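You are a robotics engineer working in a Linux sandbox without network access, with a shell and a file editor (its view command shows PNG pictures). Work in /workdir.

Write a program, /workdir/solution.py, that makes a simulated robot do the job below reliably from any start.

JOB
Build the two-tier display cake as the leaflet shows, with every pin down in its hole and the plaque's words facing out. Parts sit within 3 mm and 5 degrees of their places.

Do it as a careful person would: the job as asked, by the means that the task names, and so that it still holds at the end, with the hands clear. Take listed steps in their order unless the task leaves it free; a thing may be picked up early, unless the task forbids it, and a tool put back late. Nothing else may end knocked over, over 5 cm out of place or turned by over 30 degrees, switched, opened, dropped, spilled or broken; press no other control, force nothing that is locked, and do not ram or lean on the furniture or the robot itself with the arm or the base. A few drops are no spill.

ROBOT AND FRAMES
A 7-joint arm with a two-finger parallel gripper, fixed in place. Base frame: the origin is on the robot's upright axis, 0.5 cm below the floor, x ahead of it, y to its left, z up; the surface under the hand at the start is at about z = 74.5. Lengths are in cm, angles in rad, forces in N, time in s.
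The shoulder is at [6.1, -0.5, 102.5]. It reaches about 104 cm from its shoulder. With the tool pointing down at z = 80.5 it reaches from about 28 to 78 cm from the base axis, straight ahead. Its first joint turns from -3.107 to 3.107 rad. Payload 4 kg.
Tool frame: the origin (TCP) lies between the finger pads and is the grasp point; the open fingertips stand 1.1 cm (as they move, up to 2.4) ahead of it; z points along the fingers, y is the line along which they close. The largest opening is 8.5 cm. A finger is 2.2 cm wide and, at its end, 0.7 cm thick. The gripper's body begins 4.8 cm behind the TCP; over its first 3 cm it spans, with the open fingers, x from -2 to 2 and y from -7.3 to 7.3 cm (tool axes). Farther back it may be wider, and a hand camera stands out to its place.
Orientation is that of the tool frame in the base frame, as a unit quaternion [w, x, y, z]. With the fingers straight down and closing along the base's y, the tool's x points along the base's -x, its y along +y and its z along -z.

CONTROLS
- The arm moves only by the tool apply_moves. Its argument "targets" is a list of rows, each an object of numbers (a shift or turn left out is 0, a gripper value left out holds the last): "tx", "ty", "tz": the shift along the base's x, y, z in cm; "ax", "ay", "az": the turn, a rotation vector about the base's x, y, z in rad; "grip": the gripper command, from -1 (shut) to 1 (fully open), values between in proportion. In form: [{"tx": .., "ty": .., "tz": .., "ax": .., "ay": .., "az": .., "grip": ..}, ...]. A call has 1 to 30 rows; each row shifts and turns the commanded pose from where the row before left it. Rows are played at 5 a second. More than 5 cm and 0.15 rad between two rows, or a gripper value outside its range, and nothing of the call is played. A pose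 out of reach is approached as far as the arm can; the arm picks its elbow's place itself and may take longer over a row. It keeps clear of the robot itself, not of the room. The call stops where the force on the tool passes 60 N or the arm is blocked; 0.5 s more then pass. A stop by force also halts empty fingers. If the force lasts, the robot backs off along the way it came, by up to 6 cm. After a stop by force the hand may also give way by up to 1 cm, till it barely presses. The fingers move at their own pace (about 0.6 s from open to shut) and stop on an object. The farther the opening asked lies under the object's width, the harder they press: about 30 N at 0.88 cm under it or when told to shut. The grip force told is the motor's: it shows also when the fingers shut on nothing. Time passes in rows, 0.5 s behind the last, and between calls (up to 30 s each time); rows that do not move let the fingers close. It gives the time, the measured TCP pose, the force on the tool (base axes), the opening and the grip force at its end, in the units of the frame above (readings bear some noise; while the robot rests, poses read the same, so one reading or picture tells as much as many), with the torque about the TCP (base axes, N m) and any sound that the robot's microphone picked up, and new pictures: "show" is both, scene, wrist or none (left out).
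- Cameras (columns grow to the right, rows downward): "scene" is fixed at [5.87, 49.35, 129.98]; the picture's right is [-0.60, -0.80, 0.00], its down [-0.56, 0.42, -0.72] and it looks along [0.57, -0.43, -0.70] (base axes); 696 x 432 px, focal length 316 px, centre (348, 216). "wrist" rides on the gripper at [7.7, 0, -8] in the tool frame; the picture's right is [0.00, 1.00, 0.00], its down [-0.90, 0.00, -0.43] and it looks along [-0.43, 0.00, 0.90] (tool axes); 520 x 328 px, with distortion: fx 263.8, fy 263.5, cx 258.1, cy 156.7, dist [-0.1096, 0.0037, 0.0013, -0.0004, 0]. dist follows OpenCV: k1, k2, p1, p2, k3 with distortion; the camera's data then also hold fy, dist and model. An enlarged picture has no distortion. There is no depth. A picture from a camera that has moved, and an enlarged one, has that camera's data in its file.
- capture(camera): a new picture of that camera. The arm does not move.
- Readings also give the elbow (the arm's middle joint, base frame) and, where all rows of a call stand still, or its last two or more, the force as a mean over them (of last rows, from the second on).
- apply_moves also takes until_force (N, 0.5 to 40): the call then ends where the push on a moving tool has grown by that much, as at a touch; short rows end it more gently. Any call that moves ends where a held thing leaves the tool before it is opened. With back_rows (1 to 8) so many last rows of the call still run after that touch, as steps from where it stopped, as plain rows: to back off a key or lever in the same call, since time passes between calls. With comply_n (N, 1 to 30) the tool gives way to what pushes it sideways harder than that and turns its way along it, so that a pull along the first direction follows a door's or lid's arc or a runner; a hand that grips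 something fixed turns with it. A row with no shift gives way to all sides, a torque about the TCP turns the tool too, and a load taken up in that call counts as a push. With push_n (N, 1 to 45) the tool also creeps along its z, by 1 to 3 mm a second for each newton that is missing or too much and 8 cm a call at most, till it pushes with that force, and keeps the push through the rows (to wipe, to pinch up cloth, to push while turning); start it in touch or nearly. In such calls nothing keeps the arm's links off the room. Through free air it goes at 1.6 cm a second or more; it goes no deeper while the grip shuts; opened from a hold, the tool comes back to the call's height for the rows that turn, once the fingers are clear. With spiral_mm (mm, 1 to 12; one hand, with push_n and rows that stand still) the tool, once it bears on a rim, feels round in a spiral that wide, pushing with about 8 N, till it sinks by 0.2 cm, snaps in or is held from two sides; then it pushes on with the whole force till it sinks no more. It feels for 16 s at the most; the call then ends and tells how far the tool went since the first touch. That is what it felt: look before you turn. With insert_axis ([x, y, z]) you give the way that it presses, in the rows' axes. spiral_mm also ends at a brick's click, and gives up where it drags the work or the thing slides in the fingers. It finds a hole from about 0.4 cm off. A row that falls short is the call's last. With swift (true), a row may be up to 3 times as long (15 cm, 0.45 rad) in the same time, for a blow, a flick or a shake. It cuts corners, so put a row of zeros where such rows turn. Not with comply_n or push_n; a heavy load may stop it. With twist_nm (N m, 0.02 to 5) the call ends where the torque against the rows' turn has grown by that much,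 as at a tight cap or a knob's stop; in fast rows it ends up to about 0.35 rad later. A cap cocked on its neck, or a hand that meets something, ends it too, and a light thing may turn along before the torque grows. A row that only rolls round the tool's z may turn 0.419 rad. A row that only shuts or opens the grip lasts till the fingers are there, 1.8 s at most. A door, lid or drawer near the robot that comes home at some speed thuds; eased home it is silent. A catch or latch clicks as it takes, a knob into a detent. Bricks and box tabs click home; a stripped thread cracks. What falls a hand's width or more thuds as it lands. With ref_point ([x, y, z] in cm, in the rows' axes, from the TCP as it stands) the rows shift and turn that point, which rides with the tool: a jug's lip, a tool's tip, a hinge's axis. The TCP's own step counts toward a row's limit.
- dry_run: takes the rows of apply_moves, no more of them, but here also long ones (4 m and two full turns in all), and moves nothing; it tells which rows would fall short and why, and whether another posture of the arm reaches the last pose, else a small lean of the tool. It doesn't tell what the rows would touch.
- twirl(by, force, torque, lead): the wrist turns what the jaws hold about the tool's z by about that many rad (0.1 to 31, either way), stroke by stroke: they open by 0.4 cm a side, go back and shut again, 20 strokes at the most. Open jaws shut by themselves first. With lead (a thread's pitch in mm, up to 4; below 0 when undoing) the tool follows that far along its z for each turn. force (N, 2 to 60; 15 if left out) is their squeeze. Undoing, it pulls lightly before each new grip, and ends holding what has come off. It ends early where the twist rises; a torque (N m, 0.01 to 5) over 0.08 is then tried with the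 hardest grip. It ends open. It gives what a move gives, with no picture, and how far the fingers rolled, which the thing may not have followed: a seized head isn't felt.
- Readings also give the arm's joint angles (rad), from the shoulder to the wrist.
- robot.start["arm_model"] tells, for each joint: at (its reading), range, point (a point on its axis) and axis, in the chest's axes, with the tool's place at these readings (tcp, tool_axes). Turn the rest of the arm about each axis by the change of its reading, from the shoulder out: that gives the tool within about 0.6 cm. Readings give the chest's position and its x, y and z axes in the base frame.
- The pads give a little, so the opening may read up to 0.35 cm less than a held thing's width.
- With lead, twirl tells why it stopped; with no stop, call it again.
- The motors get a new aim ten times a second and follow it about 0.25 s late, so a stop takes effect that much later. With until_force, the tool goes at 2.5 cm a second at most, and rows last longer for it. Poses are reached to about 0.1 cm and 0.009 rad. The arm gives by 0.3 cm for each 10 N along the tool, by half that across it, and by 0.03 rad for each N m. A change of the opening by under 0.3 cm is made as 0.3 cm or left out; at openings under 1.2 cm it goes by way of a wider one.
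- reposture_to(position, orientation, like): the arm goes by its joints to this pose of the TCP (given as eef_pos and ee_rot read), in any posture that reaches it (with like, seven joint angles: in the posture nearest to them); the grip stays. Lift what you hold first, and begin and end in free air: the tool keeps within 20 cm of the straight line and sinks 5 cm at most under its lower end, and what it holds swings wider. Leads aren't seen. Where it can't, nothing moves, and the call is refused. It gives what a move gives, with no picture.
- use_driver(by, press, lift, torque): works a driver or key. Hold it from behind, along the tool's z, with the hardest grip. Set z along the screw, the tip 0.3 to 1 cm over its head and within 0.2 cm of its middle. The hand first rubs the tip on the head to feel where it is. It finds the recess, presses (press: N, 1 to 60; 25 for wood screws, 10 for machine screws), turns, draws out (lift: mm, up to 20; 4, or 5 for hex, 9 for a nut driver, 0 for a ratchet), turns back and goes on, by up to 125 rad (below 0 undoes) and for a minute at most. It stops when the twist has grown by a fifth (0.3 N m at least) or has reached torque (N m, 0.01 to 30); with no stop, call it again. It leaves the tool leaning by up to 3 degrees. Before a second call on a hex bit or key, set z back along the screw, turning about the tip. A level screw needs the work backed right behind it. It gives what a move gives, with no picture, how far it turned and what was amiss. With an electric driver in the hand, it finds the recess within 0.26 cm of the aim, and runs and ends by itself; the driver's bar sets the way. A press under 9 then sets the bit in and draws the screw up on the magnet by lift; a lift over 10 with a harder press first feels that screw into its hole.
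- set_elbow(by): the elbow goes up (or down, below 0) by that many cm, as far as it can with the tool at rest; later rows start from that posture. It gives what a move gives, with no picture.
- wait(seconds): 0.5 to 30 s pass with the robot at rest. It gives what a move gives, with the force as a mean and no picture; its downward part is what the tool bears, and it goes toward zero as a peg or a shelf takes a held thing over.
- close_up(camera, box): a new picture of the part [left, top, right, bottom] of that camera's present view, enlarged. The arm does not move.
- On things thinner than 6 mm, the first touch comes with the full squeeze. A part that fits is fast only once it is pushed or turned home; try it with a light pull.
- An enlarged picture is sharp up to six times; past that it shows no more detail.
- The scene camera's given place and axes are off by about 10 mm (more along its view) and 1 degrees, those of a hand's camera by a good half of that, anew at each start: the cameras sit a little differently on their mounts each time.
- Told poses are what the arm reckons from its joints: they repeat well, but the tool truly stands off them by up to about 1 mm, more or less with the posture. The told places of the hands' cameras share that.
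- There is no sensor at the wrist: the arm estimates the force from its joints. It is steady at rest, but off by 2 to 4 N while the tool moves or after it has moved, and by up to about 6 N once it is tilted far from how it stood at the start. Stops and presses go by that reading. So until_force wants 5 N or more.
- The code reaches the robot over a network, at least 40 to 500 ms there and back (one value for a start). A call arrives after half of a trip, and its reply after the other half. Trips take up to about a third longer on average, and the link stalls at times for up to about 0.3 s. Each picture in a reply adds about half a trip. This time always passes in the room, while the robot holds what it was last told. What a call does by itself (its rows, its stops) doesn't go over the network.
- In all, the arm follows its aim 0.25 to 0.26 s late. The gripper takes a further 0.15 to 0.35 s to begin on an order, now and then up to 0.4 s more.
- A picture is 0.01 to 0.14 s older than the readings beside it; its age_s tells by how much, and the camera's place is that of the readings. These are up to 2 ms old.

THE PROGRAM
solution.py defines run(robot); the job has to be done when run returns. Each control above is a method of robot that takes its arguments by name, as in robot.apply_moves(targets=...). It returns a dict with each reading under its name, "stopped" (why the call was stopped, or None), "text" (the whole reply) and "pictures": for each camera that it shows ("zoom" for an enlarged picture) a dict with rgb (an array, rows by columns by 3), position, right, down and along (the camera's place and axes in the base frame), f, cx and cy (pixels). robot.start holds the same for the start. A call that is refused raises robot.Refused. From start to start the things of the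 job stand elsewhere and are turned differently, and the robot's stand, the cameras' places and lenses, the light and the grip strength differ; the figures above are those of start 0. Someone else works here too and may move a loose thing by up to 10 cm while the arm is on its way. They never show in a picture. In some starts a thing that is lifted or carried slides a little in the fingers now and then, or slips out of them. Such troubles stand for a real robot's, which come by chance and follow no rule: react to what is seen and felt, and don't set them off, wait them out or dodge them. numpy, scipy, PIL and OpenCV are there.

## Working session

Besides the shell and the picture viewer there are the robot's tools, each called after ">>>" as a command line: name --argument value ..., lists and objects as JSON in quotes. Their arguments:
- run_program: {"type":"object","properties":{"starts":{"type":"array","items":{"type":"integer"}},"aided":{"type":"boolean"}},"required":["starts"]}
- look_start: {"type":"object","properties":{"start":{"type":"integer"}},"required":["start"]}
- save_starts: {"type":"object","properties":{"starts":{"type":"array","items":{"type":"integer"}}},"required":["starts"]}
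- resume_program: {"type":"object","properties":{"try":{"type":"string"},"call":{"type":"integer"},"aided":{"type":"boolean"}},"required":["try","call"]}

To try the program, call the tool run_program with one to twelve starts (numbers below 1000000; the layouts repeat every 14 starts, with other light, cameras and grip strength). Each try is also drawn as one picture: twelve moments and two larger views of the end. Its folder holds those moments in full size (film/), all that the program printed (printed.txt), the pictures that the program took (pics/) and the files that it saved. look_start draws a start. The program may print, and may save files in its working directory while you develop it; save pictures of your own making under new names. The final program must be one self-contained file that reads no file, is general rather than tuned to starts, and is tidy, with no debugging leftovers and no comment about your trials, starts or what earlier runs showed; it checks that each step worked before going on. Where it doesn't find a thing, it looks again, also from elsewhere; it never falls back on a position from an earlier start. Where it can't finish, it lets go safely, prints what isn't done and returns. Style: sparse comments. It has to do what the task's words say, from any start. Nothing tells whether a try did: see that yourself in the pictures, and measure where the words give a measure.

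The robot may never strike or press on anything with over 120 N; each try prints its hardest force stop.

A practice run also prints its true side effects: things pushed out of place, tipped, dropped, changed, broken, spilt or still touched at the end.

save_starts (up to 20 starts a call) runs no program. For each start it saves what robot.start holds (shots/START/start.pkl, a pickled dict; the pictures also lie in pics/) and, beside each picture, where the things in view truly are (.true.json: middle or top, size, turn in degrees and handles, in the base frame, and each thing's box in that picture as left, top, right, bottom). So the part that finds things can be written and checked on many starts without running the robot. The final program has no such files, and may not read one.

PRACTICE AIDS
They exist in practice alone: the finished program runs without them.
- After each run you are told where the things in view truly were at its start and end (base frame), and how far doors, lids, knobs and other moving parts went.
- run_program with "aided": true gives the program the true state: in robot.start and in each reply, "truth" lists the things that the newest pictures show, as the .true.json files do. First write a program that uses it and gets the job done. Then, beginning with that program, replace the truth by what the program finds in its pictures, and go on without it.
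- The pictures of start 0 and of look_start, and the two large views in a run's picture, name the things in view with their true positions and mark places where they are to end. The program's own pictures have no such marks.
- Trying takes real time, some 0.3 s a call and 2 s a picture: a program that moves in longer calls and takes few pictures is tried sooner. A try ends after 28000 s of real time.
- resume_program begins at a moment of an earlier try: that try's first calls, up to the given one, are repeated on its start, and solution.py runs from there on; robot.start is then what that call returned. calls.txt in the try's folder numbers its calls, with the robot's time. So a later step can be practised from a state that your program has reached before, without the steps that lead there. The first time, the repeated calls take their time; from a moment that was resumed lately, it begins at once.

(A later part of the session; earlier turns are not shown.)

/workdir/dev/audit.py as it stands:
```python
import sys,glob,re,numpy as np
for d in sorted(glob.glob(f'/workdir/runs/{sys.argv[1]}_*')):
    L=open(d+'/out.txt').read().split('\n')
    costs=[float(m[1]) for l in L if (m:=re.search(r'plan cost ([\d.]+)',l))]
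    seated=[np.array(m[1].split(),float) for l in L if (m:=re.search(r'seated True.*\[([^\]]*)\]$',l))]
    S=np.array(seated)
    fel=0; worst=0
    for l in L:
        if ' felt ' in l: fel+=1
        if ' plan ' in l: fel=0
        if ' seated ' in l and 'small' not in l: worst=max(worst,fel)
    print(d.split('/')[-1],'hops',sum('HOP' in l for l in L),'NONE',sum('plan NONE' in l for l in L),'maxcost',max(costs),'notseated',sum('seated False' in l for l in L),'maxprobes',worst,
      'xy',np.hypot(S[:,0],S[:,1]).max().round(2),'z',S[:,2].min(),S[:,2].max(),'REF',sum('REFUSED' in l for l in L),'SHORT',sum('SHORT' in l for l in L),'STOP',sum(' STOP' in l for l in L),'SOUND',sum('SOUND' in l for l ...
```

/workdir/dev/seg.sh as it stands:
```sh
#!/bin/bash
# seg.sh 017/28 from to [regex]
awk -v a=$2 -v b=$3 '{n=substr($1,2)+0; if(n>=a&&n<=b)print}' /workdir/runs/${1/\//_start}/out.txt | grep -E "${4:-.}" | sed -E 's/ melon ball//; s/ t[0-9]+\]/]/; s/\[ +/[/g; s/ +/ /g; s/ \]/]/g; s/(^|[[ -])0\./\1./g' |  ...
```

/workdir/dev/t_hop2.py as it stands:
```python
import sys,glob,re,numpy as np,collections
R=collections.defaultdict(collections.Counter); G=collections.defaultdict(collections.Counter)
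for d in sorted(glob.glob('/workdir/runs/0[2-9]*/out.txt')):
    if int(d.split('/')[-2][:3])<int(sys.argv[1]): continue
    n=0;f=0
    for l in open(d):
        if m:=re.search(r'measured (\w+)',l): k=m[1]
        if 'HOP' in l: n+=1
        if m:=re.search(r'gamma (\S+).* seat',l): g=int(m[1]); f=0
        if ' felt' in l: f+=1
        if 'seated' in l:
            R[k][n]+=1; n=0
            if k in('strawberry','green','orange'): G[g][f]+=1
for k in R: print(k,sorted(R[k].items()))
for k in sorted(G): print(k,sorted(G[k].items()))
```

>>> run_program --starts '[124,126,129,130,131,132,133,134]'

```text
start 124: the program ran to its end; ended at 1309 s after 664 calls; force stops 0; side effects: none; picture: runs/046_start124/film.png
truly, at the start (base frame, cm): large display cake middle [42.6, 42.2, 77.3], turned -53.0 degrees; wax strawberry middle [19.9, 77.2, 74.7], turned -79.0 degrees; green melon ball middle [38.1, 75.1, 74.4], turned -43.0 degrees; orange melon ball middle [36.8, 55.4, 74.4], turned -164.0 degrees; wax strawberry middle [20.4, 45.5, 74.7], turned 97.0 degrees; green melon ball middle [16.4, 46.3, 75.0], turned 28.0 degrees; orange melon ball middle [0.6, 58.9, 74.4], turned -160.0 degrees; wax strawberry middle [43.5, 72.1, 74.8], turned -34.0 degrees; green melon ball middle [28.4, 41.3, 75.2], turned -61.0 degrees; orange melon ball middle [31.4, 71.2, 74.4], turned 154.0 degrees; cake pillar middle [16.5, 44.3, 76.5], turned -21.0 degrees; cake pillar middle [54.5, 24.7, 76.5], turned -60.0 degrees; cake pillar middle [42.3, 23.2, 76.5], turned -100.0 degrees; small display cake middle [67.1, 45.4, 78.3], turned -123.0 degrees; birthday candle middle [51.0, -2.0, 77.9], turned 124.0 degrees; birthday candle middle [44.7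, 15.9, 77.9], turned 124.0 degrees
truly, at the end (base frame, cm): large display cake middle [42.6, 42.2, 77.3], turned -53.0 degrees; wax strawberry middle [41.7, 49.2, 82.1], turned -63.0 degrees; green melon ball middle [49.4, 44.3, 81.7], turned 85.0 degrees; orange melon ball middle [35.5, 42.6, 81.7], turned -90.0 degrees; wax strawberry middle [37.0, 37.9, 82.1], turned -68.0 degrees; green melon ball middle [41.0, 35.3, 81.7], turned 54.0 degrees; orange melon ball middle [46.5, 48.1, 81.7], turned -74.0 degrees; wax strawberry middle [49.2, 39.4, 82.1], turned -138.0 degrees; green melon ball middle [37.4, 47.0, 81.7], turned 112.0 degrees; orange melon ball middle [45.8, 35.8, 81.7], turned -95.0 degrees; cake pillar middle [43.1, 38.6, 82.9], turned -89.0 degrees; cake pillar middle [45.5, 44.4, 82.9], turned -83.0 degrees; small display cake middle [42.7, 42.1, 90.0], turned -173.0 degrees; birthday candle middle [41.2, 38.7, 93.3], turned -36.0 degrees; birthday candle middle [40.4, 45.1, 93.3], turned -49.0 degrees; birthday candle middle [44.9, 39.2, 93.3], turned -154.0 degrees
[664 p221 t1309] END 20 real 1027 cpu 77

start 126: the program ran to its end; ended at 1490 s after 752 calls; force stops 0; side effects: none; picture: runs/046_start126/film.png
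truly, at the start (base frame, cm): large display cake middle [52.3, 22.5, 78.7], turned -81.0 degrees; wax strawberry middle [48.2, 36.3, 76.1], turned 117.0 degrees; green melon ball middle [33.0, 44.6, 76.4], turned -68.0 degrees; orange melon ball middle [33.9, 56.9, 76.1], turned -174.0 degrees; wax strawberry middle [54.6, 56.0, 76.1], turned 171.0 degrees; green melon ball middle [67.1, 45.4, 76.4], turned -117.0 degrees; orange melon ball middle [60.1, 46.1, 75.9], turned 134.0 degrees; wax strawberry middle [36.9, 24.9, 76.2], turned 91.0 degrees; green melon ball middle [48.4, 39.4, 76.6], turned -111.0 degrees; orange melon ball middle [26.6, 41.1, 75.8], turned 93.0 degrees; cake pillar middle [54.4, -26.7, 78.0], turned -32.0 degrees; cake pillar middle [55.3, -7.2, 78.0], turned -52.0 degrees; cake pillar middle [37.6, 16.7, 78.0], turned -59.0 degrees; small display cake middle [66.4, 1.1, 79.8], turned -143.0 degrees; birthday candle middle [41.1, -17.7, 79.3], turned 98.0 degrees; birthday candle middle [43.2, 1.2, 79.3], turned 98.0 degrees
truly, at the end (base frame, cm): large display cake middle [52.3, 22.5, 78.7], turned -81.0 degrees; wax strawberry middle [54.9, 29.1, 83.5], turned -97.0 degrees; green melon ball middle [50.0, 29.3, 83.2], turned 86.0 degrees; orange melon ball middle [52.1, 15.4, 83.2], turned 112.0 degrees; wax strawberry middle [56.7, 17.0, 83.5], turned 47.0 degrees; green melon ball middle [59.2, 21.1, 83.2], turned -4.0 degrees; orange melon ball middle [46.2, 26.3, 83.2], turned 134.0 degrees; wax strawberry middle [45.2, 21.5, 83.5], turned 97.0 degrees; green melon ball middle [47.5, 17.2, 83.2], turned 113.0 degrees; orange melon ball middle [58.5, 25.9, 83.2], turned -78.0 degrees; cake pillar middle [50.1, 25.4, 84.3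], turned 31.0 degrees; cake pillar middle [55.9, 23.1, 84.3], turned -119.0 degrees; cake pillar middle [51.0, 19.2, 84.3], turned 126.0 degrees; small display cake middle [52.3, 22.6, 91.4], turned 38.0 degrees; birthday candle middle [49.4, 20.3, 94.8], turned -89.0 degrees; birthday candle middle [48.9, 23.9, 94.7], turned 16.0 degrees
[517 p170 t1056] SETBACK the small cake cannot be gripped where it lies
[752 p253 t1490] END 20 real 1103 cpu 101

start 129: the program ran to its end; ended at 1356 s after 641 calls; force stops 0; side effects: none; picture: runs/046_start129/film.png
truly, at the start (base frame, cm): large display cake middle [63.3, 17.7, 77.3], turned -87.0 degrees; wax strawberry middle [69.6, 56.8, 74.7], turned -2.0 degrees; green melon ball middle [64.4, 36.3, 75.2], turned 151.0 degrees; orange melon ball middle [65.5, 41.3, 74.5], turned -64.0 degrees; wax strawberry middle [40.2, 26.3, 74.8], turned 78.0 degrees; green melon ball middle [32.1, 49.3, 74.5], turned 152.0 degrees; orange melon ball middle [50.7, 22.5, 74.4], turned 119.0 degrees; wax strawberry middle [40.0, 4.4, 74.7], turned 54.0 degrees; green melon ball middle [28.7, 51.4, 74.7], turned -99.0 degrees; orange melon ball middle [66.9, 30.2, 75.0], turned -127.0 degrees; cake pillar middle [47.9, -0.9, 76.6], turned 17.0 degrees; cake pillar middle [45.3, -11.7, 76.6], turned 15.0 degrees; cake pillar middle [73.7, 0.8, 76.6], turned -157.0 degrees; small display cake middle [84.5, -0.2, 78.4], turned -87.0 degrees; birthday candle middle [59.9, -24.6, 77.9], turned 112.0 degrees; birthday candle middle [57.4, -5.8, 77.9], turned 112.0 degrees
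truly, at the end (base frame, cm): large display cake middle [63.3, 17.7, 77.3], turned -87.0 degrees; wax strawberry middle [67.2, 11.7, 82.1], turned -54.0 degrees; green melon ball middle [70.1, 15.6, 81.8], turned -28.0 degrees; orange melon ball middle [62.4, 10.7, 81.8], turned 130.0 degrees; wax strawberry middle [66.5, 24.0, 82.1], turned 46.0 degrees; green melon ball middle [61.7, 24.6, 81.8], turned 132.0 degrees; wax strawberry middle [56.2, 17.2, 82.1], turned -114.0 degrees; green melon ball middle [58.2, 12.8, 81.8], turned 6.0 degrees; orange melon ball middle [57.6, 22.0, 81.8], turned 6.0 degrees; cake pillar middle [66.9, 17.9, 82.9], turned -114.0 degrees; cake pillar middle [61.7, 14.4, 82.9], turned -26.0 degrees; cake pillar middle [61.3, 20.6, 82.9], turned -78.0 degrees; small display cake middle [63.3, 17.6, 90.0], turned -86.0 degrees; birthday candle middle [60.0, 19.2, 93.3], turned 26.0 degrees; birthday candle middle [66.6, 16.0, 93.4], turned 160.0 degrees; birthday candle middle [63.1, 21.3, 93.4], turned -19.0 degrees
[641 p215 t1356] END 20 real 1029 cpu 91

start 130: the program ran to its end; ended at 1549 s after 736 calls; force stops 0; side effects: none; picture: runs/046_start130/film.png
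truly, at the start (base frame, cm): large display cake middle [45.5, 45.9, 78.2], turned -57.0 degrees; wax strawberry middle [13.0, 73.5, 75.6], turned 128.0 degrees; green melon ball middle [35.1, 33.1, 76.1], turned -150.0 degrees; orange melon ball middle [6.1, 59.6, 75.6], turned 158.0 degrees; wax strawberry middle [20.1, 34.9, 75.7], turned 46.0 degrees; green melon ball middle [12.2, 50.4, 76.1], turned 168.0 degrees; orange melon ball middle [29.4, 87.7, 76.1], turned 82.0 degrees; wax strawberry middle [23.0, 85.6, 75.7], turned 32.0 degrees; green melon ball middle [44.7, 61.8, 75.3], turned -20.0 degrees; orange melon ball middle [39.0, 57.1, 76.1], turned 127.0 degrees; cake pillar middle [37.9, 10.1, 77.4], turned 46.0 degrees; cake pillar middle [36.2, 17.7, 77.4], turned -83.0 degrees; cake pillar middle [61.1, 1.8, 77.4], turned -175.0 degrees; small display cake middle [68.8, 27.6, 79.2], turned -34.0 degrees; birthday candle middle [50.5, 6.8, 78.8], turned 122.0 degrees; birthday candle middle [44.7, 24.9, 78.8], turned 122.0 degrees
truly, at the end (base frame, cm): large display cake middle [45.5, 45.9, 78.2], turned -57.0 degrees; wax strawberry middle [45.1, 53.0, 83.0], turned -33.0 degrees; green melon ball middle [43.4, 39.1, 82.6], turned -103.0 degrees; orange melon ball middle [49.8, 51.5, 82.6], turned -113.0 degrees; wax strawberry middle [39.5, 41.9, 83.0], turned -135.0 degrees; green melon ball middle [40.6, 51.0, 82.6], turned 21.0 degrees; orange melon ball middle [38.5, 46.7, 82.6], turned 7.0 degrees; green melon ball middle [52.4, 47.5, 82.6], turned -61.0 degrees; orange melon ball middle [48.3, 39.4, 82.6], turned -179.0 degrees; cake pillar middle [45.7, 42.3, 83.8], turned 155.0 degrees; cake pillar middle [42.3, 47.5, 83.8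], turned -98.0 degrees; small display cake middle [45.5, 45.8, 90.9], turned -57.0 degrees; birthday candle middle [49.3, 46.0, 94.2], turned 34.0 degrees; birthday candle middle [43.6, 49.0, 94.2], turned -54.0 degrees; birthday candle middle [47.6, 42.7, 94.2], turned -40.0 degrees; birthday candle middle [41.9, 45.7, 94.2], turned -146.0 degrees
[736 p234 t1549] END 20 real 1096 cpu 86

start 131: the program ran to its end; ended at 1674 s after 873 calls; force stops 0; side effects: none; picture: runs/046_start131/film.png
truly, at the start (base frame, cm): large display cake middle [40.8, 43.6, 78.5], turned -55.0 degrees; wax strawberry middle [34.7, 60.7, 75.9], turned -145.0 degrees; green melon ball middle [12.6, 50.8, 76.3], turned -95.0 degrees; orange melon ball middle [4.5, 54.9, 76.3], turned -138.0 degrees; wax strawberry middle [27.6, 73.4, 75.9], turned -150.0 degrees; green melon ball middle [-4.5, 70.1, 75.6], turned 142.0 degrees; orange melon ball middle [10.4, 78.3, 75.6], turned 66.0 degrees; wax strawberry middle [41.2, 63.9, 75.9], turned -176.0 degrees; green melon ball middle [28.6, 38.1, 76.3], turned -10.0 degrees; orange melon ball middle [16.3, 35.4, 75.6], turned 158.0 degrees; cake pillar middle [37.9, 11.2, 77.7], turned 27.0 degrees; cake pillar middle [64.4, -1.3, 77.7], turned -16.0 degrees; cake pillar middle [30.4, 24.2, 77.7], turned -16.0 degrees; small display cake middle [65.1, 34.1, 79.5], turned 49.0 degrees; birthday candle middle [51.5, 4.5, 79.1], turned 125.0 degrees; birthday candle middle [44.7, 22.2, 79.1], turned 125.0 degrees
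truly, at the end (base frame, cm): large display cake middle [40.8, 43.6, 78.5], turned -55.0 degrees; wax strawberry middle [40.2, 50.7, 83.2], turned 138.0 degrees; green melon ball middle [39.0, 36.7, 82.9], turned -104.0 degrees; orange melon ball middle [44.8, 49.4, 82.9], turned 79.0 degrees; wax strawberry middle [47.3, 40.6, 83.2], turned 55.0 degrees; green melon ball middle [47.6, 45.5, 82.9], turned 118.0 degrees; wax strawberry middle [35.0, 39.5, 83.2], turned -85.0 degrees; green melon ball middle [35.8, 48.6, 82.9], turned 54.0 degrees; orange melon ball middle [33.7, 44.2, 82.9], turned -100.0 degrees; cake pillar middle [43.7, 45.7, 84.1], turned 63.0 degrees; cake pillar middle [37.5, 45.1, 84.1], turned -159.0 degrees; cake pillar middle [41.1, 40.1, 84.1], turned 50.0 degrees; small display cake middle [40.8, 43.6, 91.2], turned 65.0 degrees; birthday candle middle [37.1, 43.3, 94.5], turned 41.0 degrees; birthday candle middle [38.7, 46.6, 94.5], turned -20.0 degrees; birthday candle middle [43.0, 40.6, 94.5], turned -65.0 degrees
[620 p189 t1223] SETBACK the small cake has been moved
[873 p278 t1674] END 20 real 1230 cpu 104

start 132: the program ran to its end; ended at 1497 s after 770 calls; force stops 0; side effects: none; picture: runs/046_start132/film.png
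truly, at the start (base frame, cm): large display cake middle [45.7, 52.4, 78.3], turned 125.0 degrees; wax strawberry middle [41.8, 71.2, 75.8], turned -77.0 degrees; green melon ball middle [25.6, 48.5, 75.4], turned -36.0 degrees; orange melon ball middle [14.5, 55.7, 76.2], turned -108.0 degrees; wax strawberry middle [19.7, 83.4, 75.7], turned -168.0 degrees; green melon ball middle [11.9, 55.4, 76.2], turned -179.0 degrees; orange melon ball middle [12.1, 52.9, 75.6], turned 122.0 degrees; wax strawberry middle [27.5, 84.5, 75.7], turned 5.0 degrees; green melon ball middle [5.9, 73.5, 76.2], turned 30.0 degrees; orange melon ball middle [32.2, 49.4, 76.2], turned -24.0 degrees; cake pillar middle [31.5, 28.4, 77.5], turned 171.0 degrees; cake pillar middle [28.8, 33.1, 77.5], turned 72.0 degrees; cake pillar middle [63.8, 14.8, 77.5], turned 126.0 degrees; small display cake middle [58.7, 35.2, 79.3], turned -125.0 degrees; birthday candle middle [48.9, 11.0, 78.9], turned 128.0 degrees; birthday candle middle [41.3, 28.3, 78.9], turned 128.0 degrees
truly, at the end (base frame, cm): large display cake middle [45.7, 52.4, 78.3], turned 125.0 degrees; wax strawberry middle [39.3, 55.4, 83.1], turned -66.0 degrees; green melon ball middle [38.9, 50.5, 82.7], turned -85.0 degrees; orange melon ball middle [41.7, 46.6, 82.7], turned -56.0 degrees; wax strawberry middle [46.4, 45.3, 83.1], turned -54.0 degrees; green melon ball middle [47.5, 59.3, 82.7], turned -15.0 degrees; orange melon ball middle [42.7, 58.8, 82.7], turned -6.0 degrees; cake pillar middle [42.8, 50.3, 83.9], turned -7.0 degrees; small display cake middle [45.7, 52.5, 91.0], turned 126.0 degrees; birthday candle middle [42.0, 52.1, 94.3], turned 59.0 degrees; birthday candle middle [49.4, 52.8,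 94.3], turned 179.0 degrees; birthday candle middle [43.5, 55.5, 94.3], turned -60.0 degrees; birthday candle middle [44.2, 49.1, 94.3], turned -77.0 degrees; birthday candle middle [47.8, 49.4, 94.3], turned -47.0 degrees; birthday candle middle [47.2, 55.8, 94.3], turned -78.0 degrees; birthday plaque middle [54.5, 58.6, 77.8], turned 125.0 degrees
[770 p244 t1497] END 20 real 1122 cpu 109

start 133: the program ran to its end; ended at 1700 s after 853 calls; force stops 0; side effects: none; picture: runs/046_start133/film.png
truly, at the start (base frame, cm): large display cake middle [47.2, 55.4, 78.2], turned -131.0 degrees; wax strawberry middle [22.4, 52.9, 75.7], turned -141.0 degrees; green melon ball middle [9.0, 58.4, 76.2], turned 17.0 degrees; orange melon ball middle [36.3, 45.3, 75.3], turned -35.0 degrees; wax strawberry middle [40.9, 39.5, 75.6], turned -139.0 degrees; green melon ball middle [24.6, 81.6, 76.1], turned -130.0 degrees; orange melon ball middle [19.7, 49.6, 75.3], turned -126.0 degrees; wax strawberry middle [13.4, 83.0, 75.6], turned -98.0 degrees; green melon ball middle [13.4, 72.7, 75.3], turned 105.0 degrees; orange melon ball middle [31.0, 78.9, 75.3], turned 167.0 degrees; cake pillar middle [64.4, 9.8, 77.4], turned -94.0 degrees; cake pillar middle [38.9, 29.0, 77.4], turned -80.0 degrees; cake pillar middle [71.9, 16.8, 77.4], turned 120.0 degrees; small display cake middle [67.5, 41.2, 79.2], turned -9.0 degrees; birthday candle middle [61.1, 18.6, 78.8], turned 140.0 degrees; birthday candle middle [50.0, 34.0, 78.8], turned 140.0 degrees
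truly, at the end (base frame, cm): large display cake middle [47.3, 55.4, 78.2], turned -131.0 degrees; wax strawberry middle [45.9, 48.4, 83.0], turned -12.0 degrees; green melon ball middle [40.2, 55.6, 82.6], turned 167.0 degrees; orange melon ball middle [41.8, 51.0, 82.6], turned 151.0 degrees; wax strawberry middle [42.0, 60.1, 83.0], turned -12.0 degrees; green melon ball middle [50.6, 49.2, 82.6], turned -15.0 degrees; orange melon ball middle [46.2, 62.4, 82.6], turned -145.0 degrees; wax strawberry middle [54.0, 57.7, 83.0], turned -33.0 degrees; green melon ball middle [51.0, 61.5, 82.6], turned -162.0 degrees; orange melon ball middle [53.9, 52.9, 82.6], turned -145.0 degrees; cake pillar middle [50.0, 53.1, 83.8], turned -61.0 degrees; cake pillar middle [43.9, 54.3, 83.8], turned 116.0 degrees; small display cake middle [47.2, 55.5, 90.9], turned -12.0 degrees; birthday candle middle [43.6, 56.3, 94.2], turned 54.0 degrees; birthday candle middle [50.9, 54.8, 94.2], turned 158.0 degrees; birthday candle middle [48.4, 52.0, 94.2], turned -36.0 degrees
[202 p70 t406] SETBACK the strawberry cannot be seated as it is held
[853 p272 t1700] END 20 real 1222 cpu 104

start 134: the program ran to its end; ended at 1307 s after 678 calls; force stops 0; side effects: none; picture: runs/046_start134/film.png
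truly, at the start (base frame, cm): large display cake middle [47.6, 39.8, 77.5], turned -38.0 degrees; wax strawberry middle [11.4, 64.6, 75.0], turned 74.0 degrees; green melon ball middle [39.7, 67.8, 74.7], turned -25.0 degrees; orange melon ball middle [21.8, 39.6, 74.7], turned -140.0 degrees; wax strawberry middle [29.1, 68.6, 74.9], turned 80.0 degrees; green melon ball middle [22.8, 75.4, 74.6], turned 114.0 degrees; orange melon ball middle [9.3, 62.0, 75.4], turned -75.0 degrees; wax strawberry middle [25.4, 28.6, 75.0], turned -121.0 degrees; green melon ball middle [43.3, 25.4, 75.4], turned -65.0 degrees; orange melon ball middle [7.4, 48.7, 74.7], turned -78.0 degrees; cake pillar middle [58.9, 20.3, 76.7], turned -143.0 degrees; cake pillar middle [41.2, 15.0, 76.7], turned -94.0 degrees; cake pillar middle [54.3, 23.8, 76.7], turned 179.0 degrees; small display cake middle [71.5, 30.6, 78.5], turned -28.0 degrees; birthday candle middle [64.3, 0.0, 78.1], turned 138.0 degrees; birthday candle middle [53.8, 15.8, 78.1], turned 138.0 degrees
truly, at the end (base frame, cm): large display cake middle [47.6, 39.8, 77.5], turned -37.0 degrees; wax strawberry middle [44.9, 46.4, 82.3], turned -105.0 degrees; green melon ball middle [47.9, 32.8, 82.0], turned -87.0 degrees; orange melon ball middle [40.7, 38.3, 82.0], turned -31.0 degrees; wax strawberry middle [54.6, 38.9, 82.3], turned 79.0 degrees; green melon ball middle [53.6, 43.7, 82.0], turned 148.0 degrees; orange melon ball middle [52.4, 34.6, 82.0], turned -9.0 degrees; wax strawberry middle [43.3, 34.2, 82.3], turned -144.0 degrees; green melon ball middle [41.3, 43.1, 82.0], turned 145.0 degrees; orange melon ball middle [49.8, 46.6, 82.0], turned 61.0 degrees; cake pillar middle [49.9, 42.7,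 83.1], turned 73.0 degrees; cake pillar middle [49.0, 36.6, 83.1], turned -33.0 degrees; small display cake middle [47.7, 39.9, 90.2], turned -37.0 degrees; birthday candle middle [47.2, 36.2, 93.5], turned -162.0 degrees; birthday candle middle [50.6, 37.7, 93.5], turned 161.0 degrees; birthday candle middle [44.8, 42.2, 93.5], turned 152.0 degrees
[678 p220 t1307] END 20 real 1011 cpu 87
```

```bash
cd /workdir && python3 dev/audit.py 046; python3 dev/t_hop2.py 46; W=170 dev/seg.sh 046/126 505 590 | head -24; echo; W=150 dev/seg.sh 046/133 170 290 | head -40
```

```text
046_start124 hops 5 NONE 0 maxcost 7.24 notseated 1 maxprobes 1 xy 0.08 z -0.16 0.22 REF 0 SHORT 0 STOP 0 SOUND 0 SB 0 The cake is built.
046_start126 hops 7 NONE 1 maxcost 8.79 notseated 1 maxprobes 1 xy 0.13 z -0.2 0.23 REF 0 SHORT 0 STOP 0 SOUND 0 SB 1 The cake is built.
046_start129 hops 5 NONE 0 maxcost 9.19 notseated 0 maxprobes 1 xy 0.08 z -0.12 0.19 REF 0 SHORT 0 STOP 0 SOUND 0 SB 0 The cake is built.
046_start130 hops 8 NONE 0 maxcost 9.9 notseated 0 maxprobes 1 xy 0.11 z -0.2 0.18 REF 0 SHORT 0 STOP 0 SOUND 0 SB 0 The cake is built.
046_start131 hops 6 NONE 0 maxcost 11.37 notseated 4 maxprobes 11 xy 0.1 z -0.39 0.14 REF 0 SHORT 0 STOP 0 SOUND 0 SB 1 The cake is built.
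046_start132 hops 8 NONE 1 maxcost 12.26 notseated 3 maxprobes 1 xy 0.09 z -0.19 0.18 REF 0 SHORT 0 STOP 0 SOUND 0 SB 0 The cake is built.
046_start133 hops 8 NONE 0 maxcost 8.72 notseated 1 maxprobes 1 xy 0.12 z -0.17 0.18 REF 0 SHORT 0 STOP 0 SOUND 0 SB 1 The cake is built.
046_start134 hops 6 NONE 0 maxcost 8.56 notseated 0 maxprobes 1 xy 0.11 z -0.16 0.13 REF 0 SHORT 0 STOP 0 SOUND 0 SB 0 The cake is built.
plaque [(0, 8)]
strawberry [(0, 4), (1, 18), (2, 3)]
green [(0, 8), (1, 15), (2, 1)]
orange [(0, 13), (1, 12)]
pillar [(0, 24)]
small [(0, 8)]
candle [(0, 51)]
15 [(11, 1)]
20 [(1, 2), (11, 1)]
25 [(1, 9)]
30 [(1, 6)]
35 [(1, 6)]
38 [(1, 1)]
40 [(1, 4)]
45 [(1, 5)]
50 [(1, 3)]
53 [(1, 1)]
55 [(1, 4)]
57 [(1, 3)]
59 [(1, 4)]
61 [(1, 24)]
[505 p165] press [.05 .03 -.23] F[.9 .2 10.5]
[508 p166] seated True pillar [50.04 25.38 85.07] tilt .0 [. -.02 -.15]
[517 p170] fallen .7770474012690153
[517 p170] tipped [.78]
[517 p170] measured small cake [63.42 5.19 77.06] tilt 153.4 4
[517 p170] plan NONE
[517 p170] SETBACK the small cake cannot be gripped where it lies
[524 p173] set_elbow [.4 .23 . 1.53 . 1.38 2.23]
[527 p174] track 47 48 [.04 -.01 -.06] [.1 .11 .11 .12]
[564 p192] stock [52.33 22.56 82.57] -171.5 candl[43.3 1.3 80.2]; candl[43.8 -3.5 80.2]; candl[41.1 -17.7 80.2]; candl[44.6 -8. 80.2]; candl[45.1 -12.5 80.2]; candl[45.8 
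[570 p194] measured small cake [73.08 -5.77 80.8] tilt .6 2
[570 p194] plan cost .09 lean 14 gamma 15 skew 0 gc .00 room 1.3 seat [. . 5.13]
[575 p195] last look [.03 .02 .]
[577 p195] squeeze .3 3.44 16.1
[579 p195] squeeze .42 3.44 18.4
[581 p195] squeeze .54 3.44 18.8
[581 p195] gripped 3.44 3.5 18.8 [.05 .02 -.03]
[583 p196] in hand small cake [73.15 -5.75 84.82] tilt .5 [-. .02 .02] [-.01 . .06]

[170 p62] gripped 2.52 2.7 30.2 [-.03 -.02 -.05]
[172 p63] in hand strawberry [16.28 56.84 79.6] tilt 112.0 [.03 .04 -.01] [.01 -.19 .09]
[175 p63] felt [-.03 -.02 -.08] True F[-.4 .3 1.2]
[183 p66] measured strawberry [26.44 46.4 75.58] tilt 111.6 3
[183 p66] plan cost 2.31 lean 51 gamma 61 skew 0 gc .35 room 1.3 seat [-3.55 6.15 .]
[185 p66] set_elbow [1.22 .69 -.18 1.53 .42 1.02 2.15]
[187 p66] reposture_to [1.2 .57 .04 .93 -.02 1.65 -1.44]
[190 p67] last look [.01 .06 .04]
[192 p67] gripped 2.49 2.7 30.0 [.02 .06 -.02]
[194 p68] in hand strawberry [26.43 46.24 79.57] tilt 111.7 [-.02 .04 .02] [-.15 .07 .27]
[197 p69] track 8 12 [-.06 .05 .03] [.02 .02 .03 .04]
[198 p70] in hand strawberry [45.85 48.42 90.95] tilt .2 [-.59 .04 -.32] [.03 .03 -.05]
[200 p70] felt [-.07 -.04 1.16] True F[-.4 1.8 -3.9]
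[202 p70] SETBACK the strawberry cannot be seated as it is held
[206 p70] felt [-. .02 -.16] True F[.4 .3 -2.1]
[216 p74] track 48 48 [-.09 -.03 .02] [.06 .07 .07 .1]
[230 p80] set_elbow [1.6 .57 -1.04 1.38 .48 1.47 -.41]
[233 p81] set_elbow [1.29 .52 -1.38 1.72 .79 1. -.67]
[236 p82] set_elbow [1.16 .27 -.73 1.73 .29 .81 -.24]
[256 p92] stock [47.19 55.42 82.08] 138.7 pilla[38.9 29.1 78.]; straw[26.2 46.4 75.6]; orang[20.2 49.6 75.6]; orang[35.7 45.1 75.6]; green[8.9 58.4 75
[257 p92] set_elbow [1.43 .54 -1.15 1.77 1.15 .62 -.94]
[260 p93] set_elbow [1.17 .64 .03 1.58 -.02 .92 .91]
[264 p95] measured strawberry [26.49 46.44 75.53] tilt 112.6 3
[264 p95] beside orange [20.23 49.76 75.62] tilt 62.9
[264 p95] plan cost 2.42 lean 52 gamma 61 skew 0 gc .35 room 1.3 seat [-3.55 6.15 .]
[266 p95] set_elbow [.76 .53 -.24 1.98 -.17 .52 2.1]
[268 p95] reposture_to [1.2 .56 .04 .93 -.02 1.65 -1.45]
[271 p96] last look [-.01 .06 -.]
[273 p96] gripped 2.49 2.7 29.9 [.01 .03 .01]
[275 p97] in hand strawberry [26.41 46.37 79.53] tilt 112.7 [-.02 .04 -.] [.04 .04 -.06]
[278 p98] track 7 11 [.07 -.01 .02] [.02 .02 .03 .04]
[279 p99] in hand strawberry [45.77 48.44 90.22] tilt .5 [-.03 .04 -.01] [.05 .02 -.09]
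[281 p99] felt [-.12 .02 .89] True F[.5 1.8 -3.]
[282 p99] press [-.04 .01 .31] F[-3. -.9 -2.9]
[283 p99] press [-.02 -. .17] F[-6.4 -.8 5.6]
[284 p99] press [-.04 -.01 .15] F[-8.8 -3. 14.7]
[287 p100] seated True strawberry [45.86 48.45 83.27] tilt .0 [.03 .01 -.07]
```

```bash
cd /workdir && awk '/measured/{n=0;b=""} {b=b"\n"$0} /felt/{n++} /seated/{if(n>6)print b}' runs/046_start131/out.txt | cut -c1-140 | sed 's/melon ball //' | grep -v track | awk '!/felt/ || (++k%4==1)'; grep -n "def pin_evidence" -B2 -A75 dev/src/*.py | cut -d- -f3- | cut -c1-125
```

```text
[404 p132 t844] measured orange [10.45 77.83 75.81] tilt 45.2 3
[404 p132 t844] plan cost 0.76 lean 25 gamma 20 skew 0 gc 0.35 room 1.3 seat [1.23 6.99 0.  ]
[408 p133 t851] last look [ 0.   -0.02  0.  ]
[410 p133 t856] gripped 2.56 2.7 43.3 [ 0.    0.07 -0.15]
[412 p134 t858] in hand orange [10.46 77.83 79.81] tilt 45.3 [-0.06  0.01 -0.02] [ 0.42 -0.01 -0.15]
[415 p136 t864] in hand orange [43.77 37.11 90.43] tilt 0.6 [-0.03  0.01 -0.06] [-0.09  0.05  0.03]
[417 p136 t870] felt [-0.   -0.05  1.34] True F[2.4 1.5 0.9]
[422 p138 t874] in hand orange [43.94 37.23 90.38] tilt 0.2 [-0.04  0.01 -0.04] [-0.03  0.06  0.01]
[435 p140 t893] in hand orange [43.91 37.17 90.48] tilt 0.1 [-0.04  0.01 -0.03] [ 0.04  0.07 -0.01]
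[437 p140 t898] felt [-0.03  0.03  1.29] True F[0.3 2.2 0.7]
[451 p142 t916] in hand orange [43.94 37.23 90.46] tilt 0.2 [-0.04  0.01 -0.04] [-0.15 -0.    0.05]
[453 p142 t921] felt [ 0.03 -0.02  1.31] True F[-0.2  1.7  1.1]
[460 p142 t933] press [-0.01 -0.03  0.53] F[-1.  -0.9 11. ]
[463 p143 t937] seated False orange [44.41 37.14 83.49] tilt 0.0 [0.04 0.02 0.46]

[471 p147 t950] measured orange [44.39 37.17 84.02] tilt 0.0 4
[471 p147 t950] plan cost 0.46 lean 15 gamma 15 skew 0 gc 0.04 room 1.3 seat [1.23 6.99 0.  ]
[475 p148 t961] last look [-0.02 -0.02  0.01]
[477 p148 t966] gripped 2.65 2.7 41.6 [ 0.02 -0.   -0.05]
[479 p149 t968] in hand orange [44.46 37.15 87.98] tilt 3.5 [-0.    0.01  0.02] [-3.38  0.06  0.9 ]
[482 p151 t970] in hand orange [43.92 37.18 90.43] tilt 0.1 [-0.02  0.    0.03] [-3.42  0.05  0.91]
[489 p153 t980] in hand orange [43.84 37.26 90.54] tilt 0.2 [-0.01  0.    0.02] [-3.42  0.    0.91]
[491 p153 t985] felt [0.01 0.   1.26] True F[1.  1.4 1.3]
[502 p155 t998] in hand orange [43.87 37.15 90.54] tilt 0.3 [-0.01  0.01  0.02] [-3.41 -0.02  0.9 ]
[507 p155 t1009] felt [ 0.01 -0.01  1.25] True F[1.2 1.8 0.4]
[518 p157 t1022] in hand orange [43.97 37.2  90.47] tilt 0.0 [-0.02  0.01  0.03] [-3.19 -0.04  0.85]
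[523 p157 t1032] felt [-0.04 -0.06  1.25] True F[0.4 1.5 0.5]
[527 p157 t1040] press [-0.   -0.03  0.46] F[-0.1 -1.5 10.5]
[530 p158 t1044] seated False orange [44.41 37.23 83.52] tilt 0.0 [-0.14  0.   -0.58]


dev/src/40_shape.py:157:def pin_evidence(kind, poses, view):
    """For many poses of a fruit: above 0 where a view shows its pin as a pale bar, below 0 where it fails to."""
    axis = poses.carry(outer(np.linspace(-0.15, -1.1, 6), UP))
    sight, to_body = unit(view.origin - axis), kind.centre(poses)[:, None] - axis
    across = unit(np.cross(poses.z[:, None], sight))
    left, *inside, right = (view.project(axis + shift * across) for shift in (-0.3, -0.11, 0, 0.11, 0.3))
    a, colour, b = (view.sample(view.rgb, np.array(pixels)) for pixels in (left, inside, right))
    ground = a + (b - a) * np.clip(dot(colour - a, b - a) / (dot(b - a, b - a) + 1e-6), 0, 1)[..., None]
    bar = (norm(colour - ground, axis=-1) / (norm(ground, axis=-1) + 0.2)
           * np.where((colour - ground).sum(-1) > 0, 1, 0.5) * view.sample(view.layer("pale"), np.array(inside)))
    shown = view.sees(axis) & ((dot(to_body, sight) < 0) | (norm(np.cross(to_body, sight), axis=-1) > 1.45))
    return (shown * ((bar / (bar + 0.08)).mean(0) - 0.2)).mean(1)


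def plaque_score(poses, views, margin=0.25):
    """For many poses of the plaque: how clearly its faces' borders show, with colour on the front alone."""
    border = np.array([(a, b) for a in (-1, 1) for b in (-0.9, -0.45, 0, 0.45, 0.9)])
    border = np.r_[border, border[:, ::-1]]
    x, y, z = PLAQUE.body.points.max(0)
    faces = [(AHEAD, [x, 0, z / 2], UP, z / 2), (-AHEAD, [-x, 0, z / 2], UP, z / 2), (UP, [0, 0, z], AHEAD, x)]
    total = 0
    for view, (normal, middle, across, half) in product(views, faces):
        sizes = (np.maximum([y + shift, half + shift], 0) for shift in (-margin, margin))
        inside, outside = (view.project(poses.carry(middle + border * size @ [LEFT, across])) for size in sizes)
        plain = view.sample(view.layer("white"), inside)
        fits = 1 - plain if normal[0] > 0 else plain
        score = view.sample(view.free, outside) * (fits * view.contrast(inside, outside) + fits - 1)
        total = total + ramp(dot(unit(view.origin - poses.p), poses.R @ normal), 0, 0.3) * score.mean(1)
    return total


def fallen_plaque_score(poses, views, margin=0.25):
    """For many poses of the plaque: how clearly its outline shows around an even white back or a red front."""
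    y, z, way = np.transpose([(0.9, 3.1, 1), (2.8, 3.1, 1), (3.6, 2.5, 0), (3.6, 1.5, 0), (3.6, 0.6, 0), (3.0, 0, -1),
                              (2.2, -0.55, 0), (1.5, -1.2, -1), (0.5, -1.2, -1)])
    points, normals = (np.r_[half, half * [-1, 1]] @ [LEFT, UP] for half in (np.c_[y, z], np.c_[way == 0, way]))
    on_face, total = points[:, 2] >= 0, 0
    for view in views:
        front = (dot(view.origin - poses.p, poses.x) > 0)[:, None]
        face = poses.shifted(np.where(front, 0.15, -0.15) * poses.x)
        inside, outside = (view.project(face.carry(points + shift * normals)) for shift in (-margin, margin))
        within = view.project(face.carry(0.6 * (points + UP)))
        plain = view.sample(view.layer("white"), inside)
        fits = np.where(front & on_face, 1 - plain, plain)
        edge = (fits * view.sample(view.free, outside) * view.contrast(inside, outside)) ** 0.5
        red = ramp(view.sample(view.layer("red"), within).mean(1), 0, 0.3)
        even = 1 - view.contrast(within, np.roll(inside, 4, 1)).mean(1)
        total = total + edge.mean(1) * np.where(front[:, 0], red, even)
    return total / len(views)


def tipped_cake_score(poses, views):
    """For many poses of the small cake: how well pink shows on its icing and not on its piping and plate."""
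    outward, total = heading(circle(16)), 0
    for view in views:
        for radius, height, normal, icing in ((5, 1.3, outward, 1), (5, 3.9, outward, 1), (4.4, 4.7, UP, 0.5),
                                              (5.2, 0.7, outward, -0.5), (5.2, 4.6, outward, -1),
                                              (5.8, 0.2, outward, -0.5), (5, 0, -UP, -1)):
            ring = at_height(radius * outward, height)
            points = poses.carry(ring)
            facing = ramp(dot(unit(view.origin - points), poses.carry(ring + normal) - points), 0, 0.3)
            pixels = view.project(points)
            pink, plain = (view.sample(view.layer(colour), pixels) for colour in ("icing", "plain"))
            total = total + icing * (facing * (pink - 0.5 * plain * (icing < 0))).mean(1)
    return total / len(views)


def lying_score(kind, poses, views, margin=0.25):
    if kind is PLAQUE:
        return fallen_plaque_score(poses, views, margin)
    return tipped_cake_score(poses, views) if kind is SMALL_CAKE else edge_score(kind, poses, views)


def lying_poses(kind, spots, views, leaning=True):
    """The likeliest poses of a part that lies flat, or leans on something, on one of some spots; the best first."""
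    tilts = [tilt + lean for tilt in kind.rests if tilt for lean in (range(-56, 57, 14) if leaning else [0])]
```

```bash
cd /workdir && cat dev/final.sh && wc -l dev/src/*.py
```

```text
#!/bin/bash
# final build: no trace lines, no harness
cd /workdir; cat dev/src/*.py | grep -v '^\s*trace(' > solution.py; python3 -m py_compile solution.py && wc -l solution.py; grep -n trace solution.py
   131 dev/src/10_base.py
   166 dev/src/20_arm.py
   212 dev/src/30_view.py
   332 dev/src/40_shape.py
    93 dev/src/50_chart.py
   115 dev/src/60_move.py
   105 dev/src/70_cake.py
   192 dev/src/72_find.py
   167 dev/src/74_measure.py
   195 dev/src/76_scene.py
   154 dev/src/80_plan.py
   125 dev/src/85_survey.py
   369 dev/src/90_job.py
  2356 total
```

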